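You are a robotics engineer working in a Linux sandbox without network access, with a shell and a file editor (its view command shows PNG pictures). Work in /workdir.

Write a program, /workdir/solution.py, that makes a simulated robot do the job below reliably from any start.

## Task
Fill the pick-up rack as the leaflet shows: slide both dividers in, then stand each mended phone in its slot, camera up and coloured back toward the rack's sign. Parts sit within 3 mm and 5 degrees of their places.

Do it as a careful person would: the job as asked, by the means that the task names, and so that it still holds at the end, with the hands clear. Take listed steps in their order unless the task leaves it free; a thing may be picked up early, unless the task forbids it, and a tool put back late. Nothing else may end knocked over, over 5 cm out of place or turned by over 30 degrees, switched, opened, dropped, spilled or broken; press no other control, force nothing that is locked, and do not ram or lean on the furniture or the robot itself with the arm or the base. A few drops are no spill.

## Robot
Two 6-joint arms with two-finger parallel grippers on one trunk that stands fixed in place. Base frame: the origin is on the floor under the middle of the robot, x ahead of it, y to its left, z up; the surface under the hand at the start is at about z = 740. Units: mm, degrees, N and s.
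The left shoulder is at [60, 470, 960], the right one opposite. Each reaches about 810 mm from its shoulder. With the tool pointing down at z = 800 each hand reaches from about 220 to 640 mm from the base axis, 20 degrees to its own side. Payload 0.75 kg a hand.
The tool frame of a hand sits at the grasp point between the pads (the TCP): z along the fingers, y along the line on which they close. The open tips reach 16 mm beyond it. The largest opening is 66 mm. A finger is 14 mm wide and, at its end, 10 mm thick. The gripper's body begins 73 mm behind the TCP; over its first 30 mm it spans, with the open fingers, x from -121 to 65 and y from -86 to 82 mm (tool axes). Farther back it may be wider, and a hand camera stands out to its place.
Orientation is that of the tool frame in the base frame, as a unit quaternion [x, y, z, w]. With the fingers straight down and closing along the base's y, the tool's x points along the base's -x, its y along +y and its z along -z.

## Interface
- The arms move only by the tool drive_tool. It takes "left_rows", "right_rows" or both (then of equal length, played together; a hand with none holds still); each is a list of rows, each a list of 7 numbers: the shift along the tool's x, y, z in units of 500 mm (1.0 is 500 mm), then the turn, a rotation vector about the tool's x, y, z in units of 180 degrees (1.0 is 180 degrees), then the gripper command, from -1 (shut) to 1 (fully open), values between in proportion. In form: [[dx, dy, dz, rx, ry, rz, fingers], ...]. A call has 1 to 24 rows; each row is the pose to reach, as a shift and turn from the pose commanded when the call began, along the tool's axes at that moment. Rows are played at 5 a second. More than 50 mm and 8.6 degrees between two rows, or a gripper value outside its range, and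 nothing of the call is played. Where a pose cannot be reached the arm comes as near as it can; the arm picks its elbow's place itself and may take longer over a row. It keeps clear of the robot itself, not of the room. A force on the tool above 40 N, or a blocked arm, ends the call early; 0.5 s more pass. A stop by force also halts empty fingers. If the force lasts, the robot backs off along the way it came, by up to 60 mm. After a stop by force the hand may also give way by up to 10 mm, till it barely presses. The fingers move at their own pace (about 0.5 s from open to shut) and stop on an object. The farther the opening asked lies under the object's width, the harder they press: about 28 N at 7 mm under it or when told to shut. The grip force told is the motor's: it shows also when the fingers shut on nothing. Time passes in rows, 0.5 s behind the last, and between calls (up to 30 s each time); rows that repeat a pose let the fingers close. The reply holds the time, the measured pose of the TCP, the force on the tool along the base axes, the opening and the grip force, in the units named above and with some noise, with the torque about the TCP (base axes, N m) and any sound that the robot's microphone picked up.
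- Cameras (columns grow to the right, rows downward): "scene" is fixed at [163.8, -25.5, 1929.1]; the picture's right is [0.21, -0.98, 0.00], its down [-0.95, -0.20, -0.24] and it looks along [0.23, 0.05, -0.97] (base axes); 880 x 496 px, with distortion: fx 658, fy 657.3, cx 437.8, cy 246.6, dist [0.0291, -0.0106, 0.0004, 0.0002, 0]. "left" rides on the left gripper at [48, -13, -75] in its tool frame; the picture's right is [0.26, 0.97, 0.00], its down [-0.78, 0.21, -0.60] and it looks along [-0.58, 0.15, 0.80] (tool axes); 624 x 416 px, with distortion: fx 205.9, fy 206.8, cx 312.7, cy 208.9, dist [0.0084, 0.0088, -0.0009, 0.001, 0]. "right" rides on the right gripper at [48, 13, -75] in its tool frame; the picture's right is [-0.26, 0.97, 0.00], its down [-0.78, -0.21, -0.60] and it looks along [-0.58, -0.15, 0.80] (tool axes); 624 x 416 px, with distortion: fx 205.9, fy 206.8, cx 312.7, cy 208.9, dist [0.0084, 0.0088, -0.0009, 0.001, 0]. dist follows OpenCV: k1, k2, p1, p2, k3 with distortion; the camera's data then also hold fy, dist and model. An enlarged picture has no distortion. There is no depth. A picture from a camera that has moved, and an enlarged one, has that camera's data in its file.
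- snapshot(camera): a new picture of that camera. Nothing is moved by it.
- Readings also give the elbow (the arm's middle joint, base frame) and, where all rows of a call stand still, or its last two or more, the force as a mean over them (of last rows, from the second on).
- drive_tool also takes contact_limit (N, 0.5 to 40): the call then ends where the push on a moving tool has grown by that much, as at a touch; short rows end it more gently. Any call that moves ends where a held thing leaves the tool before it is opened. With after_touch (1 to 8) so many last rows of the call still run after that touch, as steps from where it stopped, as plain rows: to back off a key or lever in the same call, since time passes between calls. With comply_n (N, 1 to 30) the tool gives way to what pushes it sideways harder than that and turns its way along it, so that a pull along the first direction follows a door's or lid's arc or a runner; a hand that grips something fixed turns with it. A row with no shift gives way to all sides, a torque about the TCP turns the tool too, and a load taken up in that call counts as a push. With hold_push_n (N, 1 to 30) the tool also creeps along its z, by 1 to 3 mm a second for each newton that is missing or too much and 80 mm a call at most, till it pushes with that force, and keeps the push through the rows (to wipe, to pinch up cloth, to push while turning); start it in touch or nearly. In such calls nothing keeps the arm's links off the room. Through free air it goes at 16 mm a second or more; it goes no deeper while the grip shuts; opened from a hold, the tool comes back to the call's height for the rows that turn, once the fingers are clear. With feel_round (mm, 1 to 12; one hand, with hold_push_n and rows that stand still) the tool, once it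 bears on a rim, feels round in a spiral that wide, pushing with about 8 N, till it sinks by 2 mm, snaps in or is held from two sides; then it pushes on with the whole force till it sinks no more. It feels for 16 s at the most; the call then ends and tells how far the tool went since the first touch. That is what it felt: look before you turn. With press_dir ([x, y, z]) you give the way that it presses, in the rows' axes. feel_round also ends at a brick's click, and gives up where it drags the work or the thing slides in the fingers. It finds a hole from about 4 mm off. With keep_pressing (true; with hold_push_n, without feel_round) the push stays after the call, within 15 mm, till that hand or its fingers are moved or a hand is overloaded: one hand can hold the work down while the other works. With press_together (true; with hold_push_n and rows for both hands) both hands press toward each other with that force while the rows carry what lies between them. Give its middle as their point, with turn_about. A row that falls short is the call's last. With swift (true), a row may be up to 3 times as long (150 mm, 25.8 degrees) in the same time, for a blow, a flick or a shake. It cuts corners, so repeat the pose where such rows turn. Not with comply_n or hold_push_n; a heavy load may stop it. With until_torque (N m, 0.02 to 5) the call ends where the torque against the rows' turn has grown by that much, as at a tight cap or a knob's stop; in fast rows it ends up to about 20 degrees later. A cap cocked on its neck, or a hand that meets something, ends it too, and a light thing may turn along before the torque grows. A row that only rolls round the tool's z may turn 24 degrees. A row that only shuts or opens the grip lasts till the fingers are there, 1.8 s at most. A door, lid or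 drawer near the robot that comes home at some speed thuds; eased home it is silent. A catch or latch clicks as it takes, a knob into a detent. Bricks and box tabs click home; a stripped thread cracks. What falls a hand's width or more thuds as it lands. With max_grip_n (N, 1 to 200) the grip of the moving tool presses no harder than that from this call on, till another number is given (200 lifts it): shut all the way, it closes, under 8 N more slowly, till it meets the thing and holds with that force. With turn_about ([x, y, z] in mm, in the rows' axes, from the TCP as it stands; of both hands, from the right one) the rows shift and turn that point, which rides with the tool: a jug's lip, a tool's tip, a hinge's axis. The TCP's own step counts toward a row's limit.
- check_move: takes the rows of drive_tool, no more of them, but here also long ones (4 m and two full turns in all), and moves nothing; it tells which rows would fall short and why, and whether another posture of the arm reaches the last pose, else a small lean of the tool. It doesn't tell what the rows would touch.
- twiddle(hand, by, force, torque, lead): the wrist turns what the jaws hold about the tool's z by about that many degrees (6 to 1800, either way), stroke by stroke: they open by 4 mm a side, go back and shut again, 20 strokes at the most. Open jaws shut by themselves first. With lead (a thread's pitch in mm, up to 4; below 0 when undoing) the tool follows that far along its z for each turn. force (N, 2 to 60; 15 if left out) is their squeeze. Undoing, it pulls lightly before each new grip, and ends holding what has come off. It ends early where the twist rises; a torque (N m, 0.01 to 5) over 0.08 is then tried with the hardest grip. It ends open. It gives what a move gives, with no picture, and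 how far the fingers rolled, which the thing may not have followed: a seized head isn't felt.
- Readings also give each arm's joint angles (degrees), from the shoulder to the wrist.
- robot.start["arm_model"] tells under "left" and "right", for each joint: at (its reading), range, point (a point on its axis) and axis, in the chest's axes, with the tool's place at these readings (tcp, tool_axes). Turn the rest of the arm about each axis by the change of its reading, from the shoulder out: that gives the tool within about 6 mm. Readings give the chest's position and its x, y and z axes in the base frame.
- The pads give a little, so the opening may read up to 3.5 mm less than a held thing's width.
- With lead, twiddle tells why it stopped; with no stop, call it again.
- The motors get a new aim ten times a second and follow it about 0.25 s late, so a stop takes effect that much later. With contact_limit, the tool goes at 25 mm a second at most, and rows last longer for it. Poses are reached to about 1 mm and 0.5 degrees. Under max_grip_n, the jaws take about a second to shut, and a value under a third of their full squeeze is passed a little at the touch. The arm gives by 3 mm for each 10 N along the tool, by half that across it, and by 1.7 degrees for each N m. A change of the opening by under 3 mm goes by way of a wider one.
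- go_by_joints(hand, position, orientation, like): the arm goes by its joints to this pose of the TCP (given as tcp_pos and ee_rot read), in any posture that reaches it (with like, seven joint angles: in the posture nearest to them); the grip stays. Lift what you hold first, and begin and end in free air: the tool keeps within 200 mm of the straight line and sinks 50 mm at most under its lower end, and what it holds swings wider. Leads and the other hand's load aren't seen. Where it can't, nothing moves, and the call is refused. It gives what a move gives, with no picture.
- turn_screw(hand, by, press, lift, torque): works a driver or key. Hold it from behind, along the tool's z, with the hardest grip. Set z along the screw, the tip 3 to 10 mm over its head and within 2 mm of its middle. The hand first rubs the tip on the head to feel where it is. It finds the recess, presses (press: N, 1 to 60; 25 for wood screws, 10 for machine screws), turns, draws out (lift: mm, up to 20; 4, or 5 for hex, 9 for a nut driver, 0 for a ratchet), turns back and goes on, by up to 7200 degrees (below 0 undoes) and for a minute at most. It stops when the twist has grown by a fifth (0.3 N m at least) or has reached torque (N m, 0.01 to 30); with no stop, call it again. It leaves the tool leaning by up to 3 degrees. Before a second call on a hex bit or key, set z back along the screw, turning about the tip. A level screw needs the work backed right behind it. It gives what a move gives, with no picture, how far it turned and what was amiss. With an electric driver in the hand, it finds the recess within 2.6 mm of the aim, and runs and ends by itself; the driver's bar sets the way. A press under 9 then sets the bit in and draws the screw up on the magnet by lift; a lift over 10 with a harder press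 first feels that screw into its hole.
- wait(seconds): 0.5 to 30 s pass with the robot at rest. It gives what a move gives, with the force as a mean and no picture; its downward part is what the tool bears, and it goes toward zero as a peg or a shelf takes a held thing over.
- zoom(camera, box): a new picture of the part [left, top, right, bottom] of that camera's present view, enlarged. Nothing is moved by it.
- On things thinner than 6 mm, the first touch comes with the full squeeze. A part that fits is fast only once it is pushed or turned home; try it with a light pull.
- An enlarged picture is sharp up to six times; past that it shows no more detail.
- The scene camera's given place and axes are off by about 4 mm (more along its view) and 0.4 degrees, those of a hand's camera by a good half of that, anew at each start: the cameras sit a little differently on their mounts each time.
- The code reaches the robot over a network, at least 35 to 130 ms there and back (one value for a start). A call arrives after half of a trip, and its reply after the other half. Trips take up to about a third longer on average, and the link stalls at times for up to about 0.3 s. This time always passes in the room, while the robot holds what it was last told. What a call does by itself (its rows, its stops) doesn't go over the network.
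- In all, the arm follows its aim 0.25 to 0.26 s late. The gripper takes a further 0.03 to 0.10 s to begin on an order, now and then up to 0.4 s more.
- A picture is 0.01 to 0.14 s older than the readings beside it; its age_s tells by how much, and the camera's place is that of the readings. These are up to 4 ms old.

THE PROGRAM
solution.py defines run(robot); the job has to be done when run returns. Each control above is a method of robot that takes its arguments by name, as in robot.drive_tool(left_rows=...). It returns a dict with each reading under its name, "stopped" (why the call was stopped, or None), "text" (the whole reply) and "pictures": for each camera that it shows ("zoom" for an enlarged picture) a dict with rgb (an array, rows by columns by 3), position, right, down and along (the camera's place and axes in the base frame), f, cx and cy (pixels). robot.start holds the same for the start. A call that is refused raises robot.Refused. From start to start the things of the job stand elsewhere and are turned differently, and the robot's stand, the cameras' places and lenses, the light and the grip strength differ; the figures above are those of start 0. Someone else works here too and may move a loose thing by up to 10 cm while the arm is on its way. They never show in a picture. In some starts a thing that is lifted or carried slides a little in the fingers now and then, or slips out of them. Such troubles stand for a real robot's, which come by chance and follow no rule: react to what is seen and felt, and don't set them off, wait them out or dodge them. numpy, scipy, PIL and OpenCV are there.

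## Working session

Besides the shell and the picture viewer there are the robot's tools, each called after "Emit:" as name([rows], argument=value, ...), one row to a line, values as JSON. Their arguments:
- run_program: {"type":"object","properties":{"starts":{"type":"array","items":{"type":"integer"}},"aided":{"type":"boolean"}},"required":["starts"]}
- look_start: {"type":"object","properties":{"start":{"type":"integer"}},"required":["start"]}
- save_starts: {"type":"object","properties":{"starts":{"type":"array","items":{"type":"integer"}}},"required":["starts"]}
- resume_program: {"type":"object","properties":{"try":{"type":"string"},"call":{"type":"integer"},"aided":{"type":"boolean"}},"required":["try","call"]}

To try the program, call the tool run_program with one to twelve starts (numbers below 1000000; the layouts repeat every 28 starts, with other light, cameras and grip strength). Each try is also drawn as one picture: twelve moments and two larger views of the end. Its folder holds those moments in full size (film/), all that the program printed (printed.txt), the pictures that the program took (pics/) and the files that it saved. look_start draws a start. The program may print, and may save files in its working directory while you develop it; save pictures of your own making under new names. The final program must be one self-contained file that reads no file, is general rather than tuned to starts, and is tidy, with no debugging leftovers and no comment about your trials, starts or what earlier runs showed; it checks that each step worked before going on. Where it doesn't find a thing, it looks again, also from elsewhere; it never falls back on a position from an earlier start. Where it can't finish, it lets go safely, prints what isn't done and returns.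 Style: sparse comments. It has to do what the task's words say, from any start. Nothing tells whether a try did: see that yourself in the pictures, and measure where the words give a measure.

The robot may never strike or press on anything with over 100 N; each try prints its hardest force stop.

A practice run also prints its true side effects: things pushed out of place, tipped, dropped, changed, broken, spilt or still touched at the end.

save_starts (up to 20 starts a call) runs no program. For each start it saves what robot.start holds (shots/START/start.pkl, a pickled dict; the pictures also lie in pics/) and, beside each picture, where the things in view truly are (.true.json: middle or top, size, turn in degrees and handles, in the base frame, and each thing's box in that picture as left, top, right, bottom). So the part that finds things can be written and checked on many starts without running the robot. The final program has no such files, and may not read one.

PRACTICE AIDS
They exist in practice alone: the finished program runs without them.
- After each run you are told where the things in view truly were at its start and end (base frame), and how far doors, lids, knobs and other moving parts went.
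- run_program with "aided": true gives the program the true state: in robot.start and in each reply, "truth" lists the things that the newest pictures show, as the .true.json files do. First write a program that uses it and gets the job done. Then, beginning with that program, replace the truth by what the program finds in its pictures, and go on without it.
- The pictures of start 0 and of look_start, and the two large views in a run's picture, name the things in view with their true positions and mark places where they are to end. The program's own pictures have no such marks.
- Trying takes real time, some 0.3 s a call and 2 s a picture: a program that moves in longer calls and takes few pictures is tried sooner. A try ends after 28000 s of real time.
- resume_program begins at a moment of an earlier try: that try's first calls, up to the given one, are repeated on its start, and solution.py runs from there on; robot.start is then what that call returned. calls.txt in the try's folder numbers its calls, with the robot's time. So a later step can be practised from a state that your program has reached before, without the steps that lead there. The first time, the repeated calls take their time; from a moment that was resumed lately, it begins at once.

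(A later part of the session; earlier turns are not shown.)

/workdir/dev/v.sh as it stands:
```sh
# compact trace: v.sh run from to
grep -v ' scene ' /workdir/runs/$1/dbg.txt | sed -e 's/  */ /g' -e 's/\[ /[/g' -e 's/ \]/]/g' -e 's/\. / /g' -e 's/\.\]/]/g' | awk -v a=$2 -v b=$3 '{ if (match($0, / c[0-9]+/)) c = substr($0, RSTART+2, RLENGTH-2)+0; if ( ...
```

```bash
cd /workdir/dev; ls ../runs/015_start1 | grep -v '^f[0-9]' ; sh v.sh 015_start1 45 110 190 | head -120
```

```text
calls.txt
dbg.txt
film
film.png
log.pkl
pics
printed.txt
solution.py
 f043 c47 left white phone q 0.95 col 0.2 plain 0.99 end 4.84 d [-1.7 -1 1 -0.3 0.1 0.1] err [1.1 -0.6 -2.7] yaw -0.2 (tilt 1/0)
 go c47-48 left at [396.3 279.1 859.3] q [-14 23 107 -36 66 -125] off [-4.3 0.1 4.8 -0.3 -0.9 -0.3] w 66.0
 f044 c49 left white phone q 0.91 col 0.1 plain 0.95 end 4.90 d [-2.4 -1.3 -3.4 -0.2 0.5 0.2] err [-0.9 1.3 -5.3] yaw 0.1 (tilt 1/0)
 go c49-51 left at [347.6 287.2 857.9] q [-15 5 137 -60 37 104] off [-1.8 0.1 -0.7 0 -0.4 -0.1] w 66.0
 f045 c52 left white phone q 0.61 col 0.2 plain 1.00 end 4.46 d [-0.7 0.8 0 0.2 0.1 0.2] err [-1.2 0.3 -3.2] yaw 0.5 (tilt 1/0)
 f046 c52 left white phone q 0.61 col 0.2 plain 1.00 end 4.46 d [-0.8 0.7 0 0.2 0.1 0.3] err [-1.2 0.4 -3.1] yaw 0.5 (tilt 1/0)
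 go c52-53 left at [446.9 227.4 847.2] q [-23 55 52 -22 108 142] off [1.4 -0.5 -0.6 0 0.4 -1] w 66.0
 f047 c54 left white phone q 0.56 col 0.2 plain 0.43 end 4.93 d [1.7 -1.5 -1 0.3 -0.4 0.3] err [-3.4 -2.1 -4.2] yaw 0.6 (tilt 1/0)
 f048 c54 left white phone q 0.60 col 0.2 plain 0.39 end 4.94 d [1.9 -1.7 -1.3 0.5 -0.5 0.5] err [-3.5 -2.3 -4.5] yaw 0.7 (tilt 1/0)
 go c54-55 left at [310.6 231 870.4] q [-51 -0 133 24 27 122] off [2.9 1.7 -1.2 -0.1 0.4 -0] w 66.0
 f049 c56 left white phone q 0.94 col 0.2 plain 0.99 end 4.69 d [1.8 -0.4 1.6 -0.3 -0.2 -0.2] err [-2.3 -2.2 -1.6] yaw 0.0 (tilt 0/0)
 go c56-58 left at [290 700 1030] q [46 -5 104 1 82 4] off [0.8 4.1 8.6 0.5 1.6 0.1] w 66.0
 > pick 76 t 94.8 right divider
 go c76-77 right at [259.6 -22.2 933.4] q [76 39 59 -25 96 134] off [-2.3 3.2 -10 -1.6 0.4 1.5] w 66.1
 f076 c78 right right divider q 0.61 col 0.3 d [0.8 -0.5 -3.6 0.2 -0.3 0.6] err [-2.4 -1.2 -0.5] yaw 0.1 (tilt 3/2)
 f077 c78 right right divider q 0.26 col 0.3 d [0.6 0.6 -1.9 0.1 -0.3 0.2] err [-2.8 -0.3 1.1] yaw 179.7 (tilt 2/2)
 grip c79 right 26.0 w 26.1 0.0
 go c79-81 right at [302.3 -84 908.1] q [63 14 104 -15 47 -141] off [0.4 -2 -4.8 -0.1 0.8 -0.7] w 26.1
 f078 c82 right right divider q 0.85 col 0.7 d [-1.5 1 -0.3 1.2 0.9 -0.3] err [-2.9 -0.7 -0.9] yaw -0.1 (tilt 2/2)
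 line c83 right at [313.1 -80 872.2] off [0.9 -0.7 -1.8 -0.1 0.4 -0.3] F [0.1 2.3 6.9] w 26.1
 f079 c84 right right divider q 0.84 col 0.4 d [0.1 -0.3 0.1 0.3 0.1 -0.1] err [-3.3 -1.1 -0.7] yaw -0.2 (tilt 3/2)
 line c85 right at [315.8 -79 863] off [0.3 0.2 -0.3 -0.1 0.3 0.1] F [0.2 3.1 5.9] w 26.1
 line c86 right at [323.2 -75.3 842.6] off [-0.8 0.7 0.3 0 -0.1 -0.1] F [-7.1 -10.7 3.9] w 26.1
 grip c87 right 0 w 2.6 21.8
 HOLD right flat final tip [-0 20.3 84.4] dir [-0 3.4 -9.4] q [60 23 105 -18 35 -138]
 line c88 right at [324.9 -75.2 887.5] off [-1.5 -1 0.1 0.1 -0.2 -0.1] F [-0.3 -0.5 -8.8] w 2.6 foot [-286.9 -100.1 39.2]
 f080 c89 right right divider q 0.77 col 0.7 d [-0.6 -0.7 0.1 -0.3 0.4 -0.3] err [-3.3 -1.2 -1] yaw -0.3 (tilt 2/1)
 f081 c89 right right divider q 0.76 col 0.7 d [-0.5 -1.3 1.2 -0.5 0.4 -0.3] err [-3.6 -1.5 0.1] yaw -0.3 (tilt 2/1)
 > insert 89 t 128.5 right divider
 go c89-92 right at [545.3 -288.4 956.9] q [18 20 85 7 54 168] off [-0.8 -1 1.7 0.9 -0.1 -0.3] w 2.6
 f082 c93 right right divider q 0.77 col 1.0 d [-0.4 -0.6 0.1 -0.2 0.3 -0.3] err [-1.9 0.5 0.6] yaw 0.1 (tilt 1/2)
 f083 c93 right right divider q 0.76 col 1.0 d [-0.2 -1.1 1.2 -0.3 0.2 -0.4] err [-2.2 0.1 1.8] yaw 0.0 (tilt 1/2)
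 f084 c94 right rack q 0.67 d [-0.3 0.5 0 0.2 -0.1 0.3] err [-1.6 1.3 1.1] yaw 0.8 (tilt 0/0)
 line c95 right at [542.5 -289 940] off [0.4 -0.7 0.3 0.8 0 0.5] F [3.2 0.2 6.4] w 2.6 foot [-2.3 -2.4 92.8]
 line c96 right at [542.5 -289 940] off [-0.3 0.7 1.2 -0.3 -0 0.1] F [15.6 3.5 -1.3] w 2.6 foot [1.1 -2.9 91.8]
 line c97 right at [542.4 -289 951] off [-0.1 -0.6 -0.1 0 0.2 0] F [0.5 -0.1 -8.4] w 2.6 foot [-0.7 -2.8 104]
 line c98 right at [542.5 -289 940] off [0.4 -1.9 -2 0.2 0.1 -0.1] F [2 -0.3 4.9] w 2.6 foot [-2.2 -3.1 95]
 line c99 right at [542.5 -289 940] off [-1.1 -0.2 0.8 -0.1 -0 -0.2] F [1.2 0.9 6.1] w 2.6 foot [0.1 -3.8 91.8]
 line c100 right at [542.5 -289 923] off [-1.3 -0.4 0.4 0.2 0 0.3] F [2.5 1.2 5.9] w 2.6 foot [-0.9 -4 75.2]
 line c101 right at [542.6 -289 913] off [-0.6 0.4 0.3 -0 0 0.1] F [2.2 0.2 5] w 2.6 foot [0.4 -3.5 65.5]
 line c102 right at [546.2 -287.2 891.1] off [-0.6 0.1 0.4 0.2 -0.1 0] F [1 -1.5 7.1] w 2.6 foot [-0.3 0.3 43.4]
 line c103 right at [546.3 -287.2 874.1] off [0.4 0.5 -2.7 0.1 -0.1 0.1] F [3.6 0.9 11] w 2.6 foot [0.2 0.4 29.7]
 line c104 right at [546.3 -287.1 864.1] off [6.5 0.3 -10.3 -0.1 1.2 -0.2] F [-2 -2 16.3] w 2.6 foot [0.5 5.6 28.7]
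 line c105 right at [542.4 -289 957] off [-0.5 -1.1 -0.4 -0 -0 0.1] F [0.6 -1.6 -9] w 2.6 foot [-1.1 -3.6 110.2]
 f085 c106 right right divider q 0.75 col 0.9 d [0.9 -2.3 0.3 -1 -0.4 -0.2] err [-1.5 0.3 -0.1] yaw -0.2 (tilt 1/4)
 f086 c106 right right divider q 0.78 col 0.9 d [1.1 -5 2.4 -2.4 -0.5 -0.3] err [-2.7 -0.5 2] yaw -0.3 (tilt 2/4)
 f087 c107 right rack q 0.70 d [-0.2 1.6 0.1 -0.2 0.1 0.4] err [-2.1 1.3 1.2] yaw 0.2 (tilt 0/0)
 line c108 right at [542.7 -288.7 940.1] off [-1.1 0.2 1 0.1 -0.2 0.2] F [2.6 2.2 6.4] w 2.6 foot [-0.2 -6.5 91.7]
 line c109 right at [542.7 -288.7 923.1] off [-0.2 -0.3 1 0.3 -0.1 0.1] F [2 1.4 6] w 2.6 foot [-0.8 -5.6 75]
 line c110 right at [542.7 -288.7 913.1] off [-0.2 0.9 -0.4 0.2 -0.1 0.2] F [2.6 -0.3 6.2] w 2.6 foot [0.5 -5.9 66.4]
```

```bash
cd /workdir/dev; sh v.sh 015_start1 111 190 170 | head -100
```

```text
 line c111 right at [550.7 -284.6 891.1] off [-0.9 0.8 -0.3 0.1 -0.2 0.1] F [-17.4 -7.7 2.4] w 2.6 foot [0.5 2.2 44]
 MOVED c112 pick-up rack [518.0, -257.0, 788.0] -64.0 -> [521.0, -256.0, 788.0] -63.0 tilt 0
 line c112 right at [550.7 -284.6 874.1] off [0.1 0.7 -1.9 0.1 0.1 -0.4] F [-4.9 -3.3 8.7] w 2.6 foot [0.9 3.1 28.7]
 line c113 right at [550.7 -284.6 864.1] off [6.9 0.6 -9.7 -0.1 1.3 -0.6] F [-0.8 -2.7 16.8] w 2.6 foot [1.3 8.8 28.3]
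 line c114 right at [542.7 -288.8 957.1] off [-1.1 1.5 0.6 -0 -0.1 -0.2] F [0.1 0.2 -9.6] w 2.6 foot [1.6 -6.5 109.1]
 f088 c115 right right divider q 0.77 col 0.9 d [-0.9 -2.1 0.1 -0.8 0.6 -0.4] err [0.6 1.6 -1.4] yaw 0.2 (tilt 1/5)
 f089 c115 right right divider q 0.77 col 0.9 d [-0.7 -6.9 2.5 -3.6 0.5 -0.4] err [-1.4 0.3 0.8] yaw 0.2 (tilt 3/5)
 f090 c116 right rack q 0.70 d [1 4 -0.3 0 -0.1 1.4] err [-1.1 1.2 0.9] yaw 0.6 (tilt 0/0)
 line c117 right at [550.5 -287.3 940] off [0.3 0 -0.4 0 0.1 -0.2] F [-14.2 -4.5 -0.9] w 2.6 foot [1.6 -2.7 93.4]
 line c118 right at [550.5 -287.3 923] off [-0.9 -2 1.9 0.4 -0.2 0] F [-4 -0.8 2.6] w 2.6 foot [-1 -3.6 73.9]
 line c119 right at [550.5 -287.3 913] off [-0.5 -1.7 1.1 0.1 0 -0.3] F [2.9 0.3 5.6] w 2.6 foot [-0.1 -3.1 64.8]
 line c120 right at [553.3 -284 891] off [-0.1 1 0.7 -0.1 -0 0.1] F [2.1 1.2 6.3] w 2.6 foot [1 1.2 43.3]
 line c121 right at [553.3 -284 874] off [0.7 -0.2 -0.7 -0 0.2 0.2] F [3.6 0.3 8.1] w 2.6 foot [-0.3 1.8 27.8]
 line c122 right at [553.3 -284 864] off [4.5 0.1 -4.6 -0.1 0.9 0.1] F [2.7 0.3 11.5] w 2.4 foot [0.1 5.2 22.7]
 line c123 right at [552.4 -284.5 852] off [6.7 -0.3 -6.3 0 1.2 -0] F [5.7 1.9 13.5] w 2.4 foot [-0.4 6.1 13]
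 line c124 right at [550.4 -287.3 957] off [-1 0.1 2 -0.2 -0.2 0.2] F [0.1 1.3 -9.5] w 2.4 foot [1.8 -3.4 107.8]
 f091 c125 right right divider q 0.61 col 1.3 d [0.5 -2.2 -0 -0.8 -0 -0.7] err [8 4.7 -7.9] yaw 0.1 (tilt 1/20)
 f092 c125 right right divider q 0.75 col 0.9 d [0.1 -20.6 4.9 -11.3 -0.1 -0.5] err [-0.1 0.7 -4.1] yaw 0.2 (tilt 11/20)
 f093 c126 right rack q 0.72 d [0.2 -0.4 -0.4 -0 0.1 -0.2] err [-1.4 0.8 0.6] yaw 0.4 (tilt 0/0)
 line c127 right at [549.7 -284.8 939] off [-1.3 -0.8 1.3 0.3 -0.4 0] F [16.7 6.3 -1.8] w 2.4 foot [-2.7 -4.1 91.3]
 line c128 right at [549.7 -284.8 939] off [-0.6 0.4 0.4 0.2 -0 0.2] F [7.9 3.6 -5.5] w 2.4 foot [-1.6 -3.4 92.4]
 line c129 right at [549.7 -284.8 922] off [0.5 0.5 -0.8 0.1 0.4 0.2] F [1.9 -0.4 6.4] w 2.4 foot [-1.4 -2.2 76.9]
 line c130 right at [549.7 -284.8 912] off [0.8 0.3 -0.6 -0.2 0.3 -0.4] F [1.7 -0.4 6.8] w 2.4 foot [-0.5 -2.1 66.8]
 MOVED c131 pick-up rack [521.0, -256.0, 788.0] -63.0 -> [525.0, -254.0, 788.0] -61.0 tilt 0
 line c131 right at [553.9 -284.2 890] off [0.2 0.2 0 0 0.2 0] F [-1.2 0 4.4] w 2.4 foot [0.1 1.5 44.1]
 line c132 right at [553.9 -284.2 873] off [-0.1 0.1 -0.4 0.1 0.1 0.1] F [2.2 1.3 5.5] w 2.4 foot [-0.1 0.9 27.3]
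 line c133 right at [553.9 -284.1 863] off [4.7 0.2 -4.1 0 0.9 0.1] F [2.6 0.8 9.5] w 2.4 foot [0.1 4.5 22.7]
 line c134 right at [553 -284.6 851] off [9.9 0.2 -6.7 0 1.6 -0] F [3.8 1 13.6] w 2.4 foot [0.1 7.8 15.5]
 line c135 right at [549.7 -284.9 956] off [1.4 -0.2 -1.4 -0.3 0.3 -0.1] F [-0.3 -1 -9.3] w 2.4 foot [-1.2 -2 111.9]
 f094 c136 right right divider q 0.71 col 1.5 d [-1.3 -3.1 -0.2 -1.1 0.6 -0.4] err [2.6 3.7 -7.3] yaw -1.0 (tilt 1/18)
 f095 c136 right right divider q 0.80 col 0.8 d [-0.4 -18.9 7.1 -11.2 0.2 -0.1] err [-3.1 0.1 -1.1] yaw -0.8 (tilt 11/18)
 f096 c137 right rack q 0.78 d [-0.6 2.6 0.7 0.1 0.1 0.8] err [-1.4 1.4 1.2] yaw 0.2 (tilt 0/0)
 > hand_over 137 t 184.6 right
Trying again: no way to pass the right divider on.
 > recover 137 t 184.6
 go c137-138 right at [359.6 -137.8 996] q [48 18 78 -1 84 163] off [0.3 2.4 -1.2 -1.4 0.2 0.4] w 2.4
 > hand_over 156 t 188.3 right
Trying again: no way to pass the right divider on.
 > recover 156 t 188.3
 > hand_over 174 t 188.3 right
Trying again: no way to pass the right divider on.
 > recover 174 t 188.3
 > hand_over 192 t 188.3 right
Trying again: no way to pass the right divider on.
 > recover 192 t 188.3
 > hand_over 210 t 188.3 right
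Trying again: no way to pass the right divider on.
 > recover 210 t 188.3
 > hand_over 228 t 188.3 right
Trying again: no way to pass the right divider on.
 > recover 228 t 188.3
 > hand_over 246 t 188.3 right
Giving up: no way to pass the right divider on.
 > put_back 246 t 188.3 right
```

View /workdir/runs/015_start1/film.png

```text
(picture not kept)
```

```bash
cd /workdir/dev; sh v.sh 015_start10 60 175 150 | grep -v '^ go' | awk '/insert/{p=1} /> pick/{p=0} p' | sed -e 's/right at \[[^]]*\]//' | head -70
```

```text
 > insert 103 t 121.8 right divider
 f107 c107 right right divider q 0.66 col 0.8 d [-0.6 2 -0 0.5 0.2 -0.2] err [-0.1 1.5 -0.9] yaw 0.1 (tilt 1/1)
 f108 c107 right right divider q 0.63 col 0.8 d [-0.1 1.8 3.7 -1.3 0.2 -0.3] err [1 2.6 2.8] yaw -0.0 (tilt 2/1)
 f109 c108 right rack q 0.78 d [0.4 -0.1 -0.6 -0.3 0 0] err [0.7 0.6 0.4] yaw 0.1 (tilt 0/0)
 line c109  off [0.8 0.2 1.5 0.1 0.1 0.4] F [3.4 0.5 6] w 2.3 foot [0 -2 91.5]
 line c110  off [0.2 -1 0.7 -0.1 -0 -0.4] F [-2.4 -0.6 3.1] w 2.3 foot [-0.8 -2.9 75.3]
 line c111  off [-0.8 -0 -0.7 -0.1 0.1 -0.2] F [3.9 1.7 5.7] w 2.3 foot [0.2 -3.6 66.7]
 line c112  off [-1.9 -0.7 -1.8 0 0.1 0.2] F [3.6 1.1 5.8] w 2.3 foot [-0.7 -0.8 45.8]
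 line c113  off [-0.7 -0.2 -0.8 -0 -0 0.3] F [3.9 -0.8 6.1] w 2.3 foot [-0.2 0.3 27.8]
 line c114  off [-0.5 -0.6 0 0.1 0 -0.5] F [3.1 0.8 6.4] w 2.3 foot [-0.6 0.5 17]
 line c115  off [0.3 -0.4 -0.6 -0.2 0.1 -0.4] F [3.4 -0.6 5.6] w 2.3 foot [0.1 0.5 5.6]
 > seat 115 t 140.2 right divider
 line c116  off [0.1 -0.7 -1.4 -0.1 0.1 -0.4] F [3.7 0.5 6.9] w 2.3 foot [-0.4 0.2 -0.6]
 grip c117 right 21.0 w 21.6 0.0
 line c118  off [-0.2 0.5 1.2 0 0 0.5] F [-0.9 -0.7 -8.5] w 21.6
 f110 c120 right rack q 0.81 d [-0.5 -0.2 -1.2 0.1 -0.2 0] err [-0.1 0.7 -0.8] yaw 0.2 (tilt 0/0)
 f111 c121 right right divider q 0.64 col 2.0 d [0.1 0.1 0.6 -0.3 -0.1 0.2] err [-0.8 1.2 -0.6] yaw 0.4 (tilt 1/0)
 CHECK right divider [0 0.3 0.6] 0.7 mm 0.4 deg TRUE [0.8 0.3 0] tilt 0
 > insert 134 t 165.2 left divider
 f118 c138 right left divider q 0.70 col 0.9 d [0.1 -0.6 0.2 0.4 -0.1 -0.3] err [0.8 1.6 -0.9] yaw 0.4 (tilt 1/1)
 f119 c138 right left divider q 0.62 col 0.9 d [0.2 -1 2.8 -1.1 -0.1 -0.4] err [1.3 2.4 1.8] yaw 0.3 (tilt 1/1)
 f120 c139 right rack q 0.78 d [0 0.4 0.9 -0.1 0.2 0.2] err [0.3 1.1 0.1] yaw 0.4 (tilt 0/0)
 line c140  off [-1.9 0.7 1.2 -0.2 -0.4 -0.1] F [1.7 1.4 6.1] w 2.5 foot [1.1 -5.5 91.9]
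 line c141  off [-0.8 -1 1.7 0.3 -0 -0.1] F [-14.6 -5.9 -3] w 2.5 foot [-1.4 -3.8 91.3]
 line c142  off [-1.7 0 1.2 -0 -0.3 0.4] F [-0.7 0.7 -9.7] w 2.5 foot [-0.1 -5.2 102.9]
 line c143  off [-0.9 -0.7 -0.3 0 0 -0.1] F [2.2 2 6] w 2.5 foot [-0.7 -3.8 93.2]
 line c144  off [0 0.2 -1.6 -0 0.1 -0.1] F [2.6 1.3 6] w 2.5 foot [0.2 -2.8 77.5]
 line c145  off [0.3 0.4 -0.7 -0 0.1 -0.1] F [2.1 0.7 5.7] w 2.5 foot [0.5 -2.5 66.6]
 line c146  off [-1.2 0.7 -0.6 0.1 -0 0.1] F [1.2 0.4 6.1] w 2.5 foot [0.4 -0.2 44.6]
 line c147  off [-0.3 1.5 -0.8 0.1 -0 0.3] F [2.7 -0.3 6.2] w 2.5 foot [1.1 0.6 27.8]
 line c148  off [0.1 1.3 -1.6 -0 -0 0.3] F [3.5 -0.4 6] w 2.5 foot [1.2 1.1 18.6]
 line c149  off [1.2 0.8 -0.9 0.1 -0 0] F [2.3 0 6] w 2.5 foot [0.5 1.1 5.9]
 > seat 149 t 186.8 left divider
 line c150  off [0.9 0.8 -1.4 -0.1 0.1 -0] F [5.1 1.8 8.8] w 2.5 foot [1 1 -0.6]
 grip c151 right 21.0 w 21.4 0.0
 line c152  off [1.1 0.3 -0.4 -0.1 0.1 -0.1] F [-1.1 -1.3 -8.2] w 21.4
 f121 c154 right rack q 0.78 d [0.1 -0.6 -0.4 0 -0.2 -0.2] err [0 0.6 -0.3] yaw 0.1 (tilt 0/0)
 f122 c155 right left divider q 0.62 col 1.4 d [-0.3 0.3 0.9 -0.5 -0 -0.1] err [-0.1 1.3 -0.1] yaw 0.1 (tilt 1/0)
 CHECK left divider [-0.3 0.7 0.9] 1.1 mm 0.5 deg TRUE [0.1 0.1 0] tilt 0
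```

```bash
cd /workdir/dev; sh v.sh 015_start5 60 400 150 | grep -v '^ go' | sed -e 's/right at \[[^]]*\]//' | head -120
```

```text
 f062 c60 left pink phone q 0.90 col 0.2 plain 0.99 end 3.42 d [0.2 0.4 -0.1 -0.5 -0.1 -0.1] err [-0 -0.9 -2.2] yaw 0.0 (tilt 1/0)
 > pick 85 t 81.1 right divider
 f098 c87 right right divider q 0.44 col 0.4 d [5.3 -1.8 -1.3 -0.5 -2.7 -2.2] err [-2 -2.4 2.4] yaw -1.0 (tilt 2/2)
 f099 c87 right right divider q 0.32 col 0.4 d [4.6 0.2 0.5 0.4 4 -0.8] err [3.8 7 4.5] yaw -179.6 (tilt 3/2)
Trying again: the right divider is not where it was.
 > recover 87 t 99.4
 > pick 110 t 103.1 right divider
 f134 c112 right right divider q 0.45 col 0.4 d [5.8 -1.8 -1.5 -0.6 -2.6 -2.6] err [-2.1 -3 2.3] yaw -1.3 (tilt 1/2)
 f135 c112 right right divider q 0.29 col 0.4 d [3.5 0.1 1.7 0.1 -0 -1.4] err [1.6 2.7 5.8] yaw 179.9 (tilt 2/2)
Trying again: the right divider is not where it was.
 > recover 112 t 120.3
 > pick 132 t 124.0 right divider
 f167 c134 right right divider q 0.66 col 0.4 d [6.6 -0.5 -1.5 -0.7 -3.3 -1.4] err [-1 -3.7 2.2] yaw -0.2 (tilt 2/2)
 f168 c134 right right divider q 0.30 col 0.4 d [2.5 1 5 0.3 -3.4 -0.8] err [-0.7 -0.7 8.8] yaw -179.5 (tilt 5/2)
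 grip c135 right 26.0 w 26.0 0.0
 f169 c137 right right divider q 0.73 col 0.3 d [-5.3 -0.4 0.2 -0.7 0.8 0.5] err [1.1 0.3 2.2] yaw 0.2 (tilt 1/2)
 line c138  off [-3.5 -2 0.3 -0 0.1 -0.6] F [1.4 2.7 6.2] w 26.0
 f170 c139 right right divider q 0.77 col 0.3 d [1.7 0.3 -0.5 0.3 -0.4 -0] err [0.7 -1 1.7] yaw 0.2 (tilt 2/2)
 line c140  off [1.8 0.7 -0.1 -0.1 0.4 0.8] F [1.2 3.7 6] w 26.0
 line c141  off [-0.5 1 1.2 -0.2 -0.2 -0] F [-1.3 -1.4 5.4] w 26.0
 grip c142 right 0 w 2.3 21.9
 HOLD right flat final tip [-0 20.4 81.8] dir [0 -0 -10] q [50 29 91 -1 62 -103]
 line c143  off [-0.2 -0.3 -6.5 0.9 0.1 0.1] F [0.6 -1 -9.1] w 2.3 foot [-297.2 7.7 44.8]
 f171 c144 right right divider q 0.73 col 0.3 d [-0.2 0.3 0.1 -0.1 0.2 -0.1] err [0.8 -1.7 0.5] yaw 0.0 (tilt 1/1)
 f172 c144 right right divider q 0.75 col 0.3 d [-0.1 0.4 1.4 -0.2 0.3 -0.1] err [0.9 -1.9 1.9] yaw -0.0 (tilt 1/1)
 > insert 144 t 149.9 right divider
 f173 c148 right right divider q 0.65 col 0.3 d [-0.3 0.1 0.1 -0.1 0.2 -0.2] err [1.1 0.2 2.5] yaw -0.2 (tilt 0/1)
 f174 c148 right right divider q 0.63 col 0.3 d [-0.2 -0 1.8 -1.4 0.3 -0.2] err [2 0.7 4.3] yaw -0.2 (tilt 1/1)
 f175 c149 right rack q 0.69 d [0 1.6 -2.6 0.1 -0.2 0] err [0.4 0.3 1.4] yaw -0.0 (tilt 0/0)
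 line c150  off [0.4 -0.1 -1.5 0.3 0 0.2] F [2.6 1.3 7] w 2.3 foot [-0.6 -2.6 94.5]
 line c151  off [-0.6 -0.2 1.3 0.2 -0 0.2] F [3.3 0.1 6.8] w 2.3 foot [-0.5 -3.6 74.7]
 line c152  off [-0.3 -0.1 1.9 0.2 -0 0.2] F [3.5 0.9 5.7] w 2.3 foot [-0.5 -3.3 64.1]
 line c153  off [-0.8 0.5 0.4 0.1 0.1 0] F [1.9 -1 6.9] w 2.3 foot [0.4 0.3 43.6]
 line c154  off [-1.1 -0.2 0.7 -0.1 0.1 -0] F [3.6 -0.4 6.2] w 2.3 foot [-0 0.2 26.3]
 line c155  off [-0.4 0 -0.6 -0 0 -0] F [2.3 -0.1 6.6] w 2.3 foot [0.1 0.7 17.6]
 line c156  off [-0.2 0 -0.2 -0.1 0.1 0] F [3.8 1.6 6.4] w 2.3 foot [0.2 -0 5.2]
 > seat 156 t 169.4 right divider
 line c157  off [0.9 -0 -3.8 0 0.7 0.2] F [5.6 -1 9.9] w 2.3 foot [-0.2 2.1 1.6]
 grip c158 right 21.0 w 21.4 0.0
 line c159  off [2.1 -1.4 -8.8 0.3 1.2 -0] F [0.2 -0.9 -9.9] w 21.4
 f176 c161 right rack q 0.72 d [0.5 -0.6 -1.1 -0 0 -0.1] err [0.2 -0.4 0.3] yaw -0.1 (tilt 0/0)
 f177 c162 right right divider q 0.71 col 0.6 d [0.1 -0.9 1.1 -0.4 -0.6 0.4] err [-1.3 -0.9 0.9] yaw 0.3 (tilt 1/0)
 CHECK right divider [-0.4 -0.6 1] 1.3 mm 0.8 deg TRUE [-0.1 0.9 0] tilt 0
 > pick 162 t 176.6 left divider
 f178 c165 right left divider q 0.68 col 0.4 d [4.3 -0.3 -4 -0.3 1.9 -1.5] err [-0.9 -3 0.2] yaw -0.3 (tilt 3/2)
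 f179 c165 right left divider q 0.29 col 0.4 d [4 -0.8 0.7 0 -5.1 -1.2] err [2 1.6 4.8] yaw -179.9 (tilt 6/2)
 grip c166 right 26.0 w 26.6 0.0
 f180 c168 right left divider q 0.79 col 0.2 d [-2.7 0.6 -0 1.9 -0.1 0.5] err [-0.7 -0 0.3] yaw 0.3 (tilt 4/2)
 line c169  off [1.7 2 -0.4 0.2 0.1 0.3] F [-1 1.6 6.2] w 26.6
 f181 c170 right left divider q 0.77 col 0.2 d [0.5 1.3 0.4 0.7 0.1 -0.1] err [-0.4 -0.9 0.6] yaw 0.2 (tilt 4/2)
 line c171  off [-0.4 1.2 -0.1 -0.4 -0.1 -0] F [-4.2 -8.9 3.4] w 26.6
 line c172  off [1.5 -1.9 -2.5 0.1 0.1 0.1] F [1 3.1 5.2] w 26.6
 grip c173 right 0 w 2.2 21.9
 HOLD right flat final tip [0 21.6 87.9] dir [-0 3.4 -9.4] q [62 31 90 -28 57 -77]
 line c174  off [-0 0.8 -2.1 0 -0.2 0] F [-0.5 -0.3 -9.3] w 2.4 foot [-234.3 40.8 43.5]
 f182 c175 right left divider q 0.79 col 0.4 d [-0.2 -1 0.3 -0.7 0.1 -0.2] err [-0.5 -0.6 0.7] yaw 0.1 (tilt 4/3)
 f183 c175 right left divider q 0.79 col 0.4 d [-0.1 -2.3 1.3 -1.4 0.1 -0.3] err [-1.2 -0.4 1.6] yaw -0.0 (tilt 3/3)
 > insert 175 t 194.8 left divider
 f184 c179 right left divider q 0.79 col 0.3 d [-0.5 -1 0.4 -0.7 0.4 -0.3] err [-0.7 -1 1] yaw -0.5 (tilt 1/2)
 f185 c179 right left divider q 0.79 col 0.3 d [-0.4 -2 2.1 -1.1 0.4 -0.3] err [-1.2 -1.6 2.6] yaw -0.6 (tilt 1/2)
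 f186 c180 right rack q 0.69 d [0.1 0.6 0.8 0 0.1 -0] err [0.7 -0.2 1.1] yaw -0.1 (tilt 0/0)
 line c181  off [0.9 1.7 1.9 0.1 -0.4 -0.2] F [1.8 0.5 7] w 2.4 foot [1.7 -2.2 91.6]
 line c182  off [-0.1 1.6 2.1 -0.3 -0.3 0.1] F [14.6 3.8 -1] w 2.4 foot [2 -2.9 91.1]
 line c183  off [-1.7 -0.7 1.6 0.1 -0.3 0.3] F [0.9 -1.3 -9.6] w 2.4 foot [-1 -4.6 101.9]
 line c184  off [0.3 -1 -0.9 0.1 0.4 -0.1] F [0.5 -0.6 6] w 2.4 foot [-1 -2.3 93.9]
 line c185  off [0.5 -0.6 -1.3 0 0.1 -0.3] F [1.1 1.8 7.1] w 2.4 foot [-0.4 -2.8 77.4]
 line c186  off [-0.1 -0.4 -0.4 -0 -0 -0.1] F [2.8 0.1 6.4] w 2.4 foot [-0.3 -3.2 66.3]
 line c187  off [-0.2 -0.3 -2.1 0.1 0.1 -0.1] F [2.1 2.7 7.2] w 2.4 foot [-0.5 0.2 45.9]
 line c188  off [0.5 0.1 -3.6 0 -0.1 0.1] F [-1.7 -1.5 11.4] w 2.4 foot [-0.1 0.1 30.5]
 MOVED c189 pick-up rack [471.0, -333.0, 788.0] -56.0 -> [474.0, -331.0, 788.0] -57.0 tilt 0
 line c189  off [7.2 0.9 -10 -0.2 1 0.4] F [-3.5 -2.3 20.5] w 2.4 foot [0.7 6 28.7]
 line c190  off [1.2 -1.1 1.6 0.3 0 -0] F [0.6 1.1 -10.9] w 2.4 foot [-1.6 -1.3 108.9]
 f187 c191 right left divider q 0.72 col 0.3 d [-0.8 -0.8 0.2 -0.4 0.5 -0.3] err [0.4 -0.1 -0.8] yaw -0.0 (tilt 1/4)
 f188 c191 right left divider q 0.77 col 0.3 d [-0.8 -2.2 1.6 -1.1 0.6 -0.4] err [-0.3 -0.5 0.6] yaw -0.1 (tilt 1/4)
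 f189 c192 right rack q 0.70 d [-0.6 2 -1.2 -0.3 0.2 -0.8] err [-0.6 -0.6 -0.2] yaw 0.1 (tilt 0/0)
 line c193  off [1.4 -0.1 -0.9 0.3 -0.2 -0.2] F [2.3 -0.5 6.2] w 2.4 foot [-0.4 -4.8 94.4]
 line c194  off [0 0.3 -0.5 -0.1 0.2 0.2] F [1.3 -1.1 6.2] w 2.4 foot [0.3 -5.3 76.4]
 line c195  off [-0.6 0.4 -0.2 -0.1 0.1 0.4] F [1.5 0.8 6.5] w 2.4 foot [0.3 -6 66]
 line c196  off [-0.9 0.6 -0.7 0.1 -0.2 0.2] F [-12.1 -6.2 2] w 2.4 foot [0.3 2.1 44.3]
 line c197  off [1.3 0.3 -4.1 -0 0.3 0.1] F [1.2 0.2 13] w 2.4 foot [0.2 3.8 31.2]
 line c198  off [-0.1 0 0.2 -0.1 0.3 -0.1] F [1 0.8 -9] w 2.4 foot [0.2 -5 109.7]
 f190 c199 right left divider q 0.79 col 0.3 d [0 -1.7 0.4 -0.9 -0.1 -0.2] err [0.1 0 1.5] yaw -1.0 (tilt 1/4)
 f191 c199 right left divider q 0.78 col 0.3 d [0.2 -3.7 3.2 -1.7 -0 -0.3] err [-0.9 -0.8 4.3] yaw -1.1 (tilt 2/4)
 f192 c200 right rack q 0.70 d [-0.1 2.1 0.7 0.1 -0.2 -0.2] err [-0.1 -0.3 0.5] yaw -0.2 (tilt 0/0)
 line c201  off [-1.3 1 -1.1 -0.1 0 -0.2] F [1.4 1.9 6.8] w 2.4 foot [2.8 -4.6 93.5]
 line c202  off [-1.6 1.3 1.4 -0.1 -0.2 0.4] F [-12.9 -6.1 -0.6] w 2.4 foot [2.7 -4.3 91.2]
 line c203  off [0.8 0.4 0.1 0.2 0.5 0.1] F [0.5 1.4 -10.8] w 2.4 foot [1.5 -1.4 104.1]
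 line c204  off [-0.1 0.2 -0.3 -0.2 0.3 -0] F [1.9 0.1 6.1] w 2.4 foot [2.1 -2.7 93.2]
 line c205  off [1.1 -1.1 -0.3 -0.1 -0.1 -0.1] F [0.3 0.7 5.1] w 2.4 foot [0.6 -2.3 76.7]
 line c206  off [0.3 -1.4 0.2 0.4 -0.1 -0.2] F [1.9 2.5 6.9] w 2.4 foot [-0.3 -2.8 65.9]
 line c207  off [0.2 0.5 -1.5 0.2 0 0.2] F [1.7 0.7 6.8] w 2.4 foot [0 0.6 45.4]
 line c208  off [1.9 0.2 -2.8 -0.1 0.1 0.1] F [2.3 0.6 10] w 2.4 foot [0.2 1.9 30.3]
 line c209  off [5.6 -0.2 -4.3 -0.1 0.9 0.1] F [2.4 0.4 12.3] w 2.4 foot [-0.3 6.1 22.9]
 line c210  off [1.1 -1.8 -0.4 0.1 0.2 0] F [0.8 0.2 -10] w 2.4 foot [-0.4 -1.8 110.7]
 f193 c211 right left divider q 0.70 col 0.3 d [-0.8 -2.8 -0 -0.9 0.4 -0.3] err [4.4 2.9 -2.8] yaw -0.3 (tilt 1/13)
 f194 c211 right left divider q 0.76 col 0.3 d [0.6 -17.3 6.6 -9.6 -0.3 -0.3] err [-0.8 -1.3 3] yaw -0.3 (tilt 9/13)
 f195 c212 right rack q 0.72 d [0.4 1.4 0.4 0.1 0.1 -0.4] err [0.3 0.1 0.9] yaw 0.4 (tilt 0/0)
 line c213  off [0.1 -1.9 -1.5 0.2 -0.2 -0.1] F [15.1 7 -1.3] w 2.4 foot [-3.6 -4.1 94.3]
 line c214  off [0.2 -0.9 0.7 -0 0 -0] F [1.9 0.8 6] w 2.4 foot [-2.3 -2.4 92.5]
 line c215  off [0.3 0.5 0.3 -0.3 0.1 0.1] F [1.4 0.4 6.5] w 2.4 foot [-0.7 -2.3 75.9]
 line c216  off [0.2 0.5 0.5 -0.3 0.1 0.2] F [1.2 0.7 6.3] w 2.4 foot [-0.8 -2.5 65.7]
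 MOVED c217 pick-up rack [474.0, -331.0, 788.0] -57.0 -> [476.0, -329.0, 788.0] -58.0 tilt 0
 line c217  off [-1.3 -0.2 0.1 0 -0.2 0.2] F [-0.5 0.5 7.9] w 2.4 foot [-0.3 -0.5 43.3]
 MOVED c218 pick-up rack [476.0, -329.0, 788.0] -58.0 -> [478.0, -327.0, 788.0] -59.0 tilt 0
 line c218  off [3.5 -0.1 -3.6 0 0.4 0.4] F [-2.3 -1 13.9] w 2.4 foot [-0.7 2.9 31.8]
 line c219  off [10.4 1 -9.7 -0.2 1.8 0.6] F [-3 -0.3 21.1] w 2.4 foot [0.4 8.1 30.3]
 line c220  off [-0.6 -0.3 0 -0.1 0.1 -0.2] F [1.6 -0.8 -10.5] w 2.5 foot [-1.5 -3.3 109.7]
 f196 c221 right left divider q 0.75 col 0.4 d [-0.1 -0.4 -0.2 0.1 -0 -0.2] err [-0.3 -1.3 1.9] yaw -0.6 (tilt 0/7)
 f197 c221 right left divider q 0.76 col 0.4 d [-0.1 0.1 0.4 0.6 0.1 -0.1] err [-0.3 -1.4 2.5] yaw -0.6 (tilt 1/7)
 f198 c222 right rack q 0.72 d [-0.2 5.4 -0 -0.1 0.1 -1.2] err [-0.1 -1 0.9] yaw 0.2 (tilt 0/0)
 line c223  off [-0.2 0.6 1.7 0.1 -0.1 0.1] F [0.3 -0.1 6.5] w 2.5 foot [0.4 -7.4 91.4]
 line c224  off [0.8 0.4 0.6 0.1 0.1 -0.1] F [2.1 0.6 6.4] w 2.5 foot [0.5 -6.9 75.9]
 line c225  off [-0.2 -0.1 -1 0.2 0.1 -0.1] F [2.5 -0.1 6.7] w 2.5 foot [-0.2 -8.6 66.8]
 MOVED c226 pick-up rack [478.0, -327.0, 788.0] -59.0 -> [483.0, -325.0, 788.0] -59.0 tilt 0
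 line c226  off [-0.7 -0.3 -1.1 0.2 -0.4 0.3] F [-14.8 -6.9 3.2] w 2.5 foot [-0.9 4.2 44.7]
 MOVED c227 pick-up rack [483.0, -325.0, 788.0] -59.0 -> [485.0, -322.0, 788.0] -60.0 tilt 0
 line c227  off [1.4 -0.4 -1.9 0.1 0.1 0.4] F [1.2 -1.6 8.5] w 2.5 foot [-1 6.3 29.3]
 line c228  off [5.2 -0.2 -5.7 -0 1 0.5] F [-0.7 -2.8 13.8] w 2.4 foot [-0.8 9.4 24.3]
 line c229  off [-0.4 -2 -1.5 0.2 -0 -0.1] F [0.2 1.3 -10.4] w 2.4 foot [-2.1 -9.2 111.1]
Trying again: the left divider does not go in.
```

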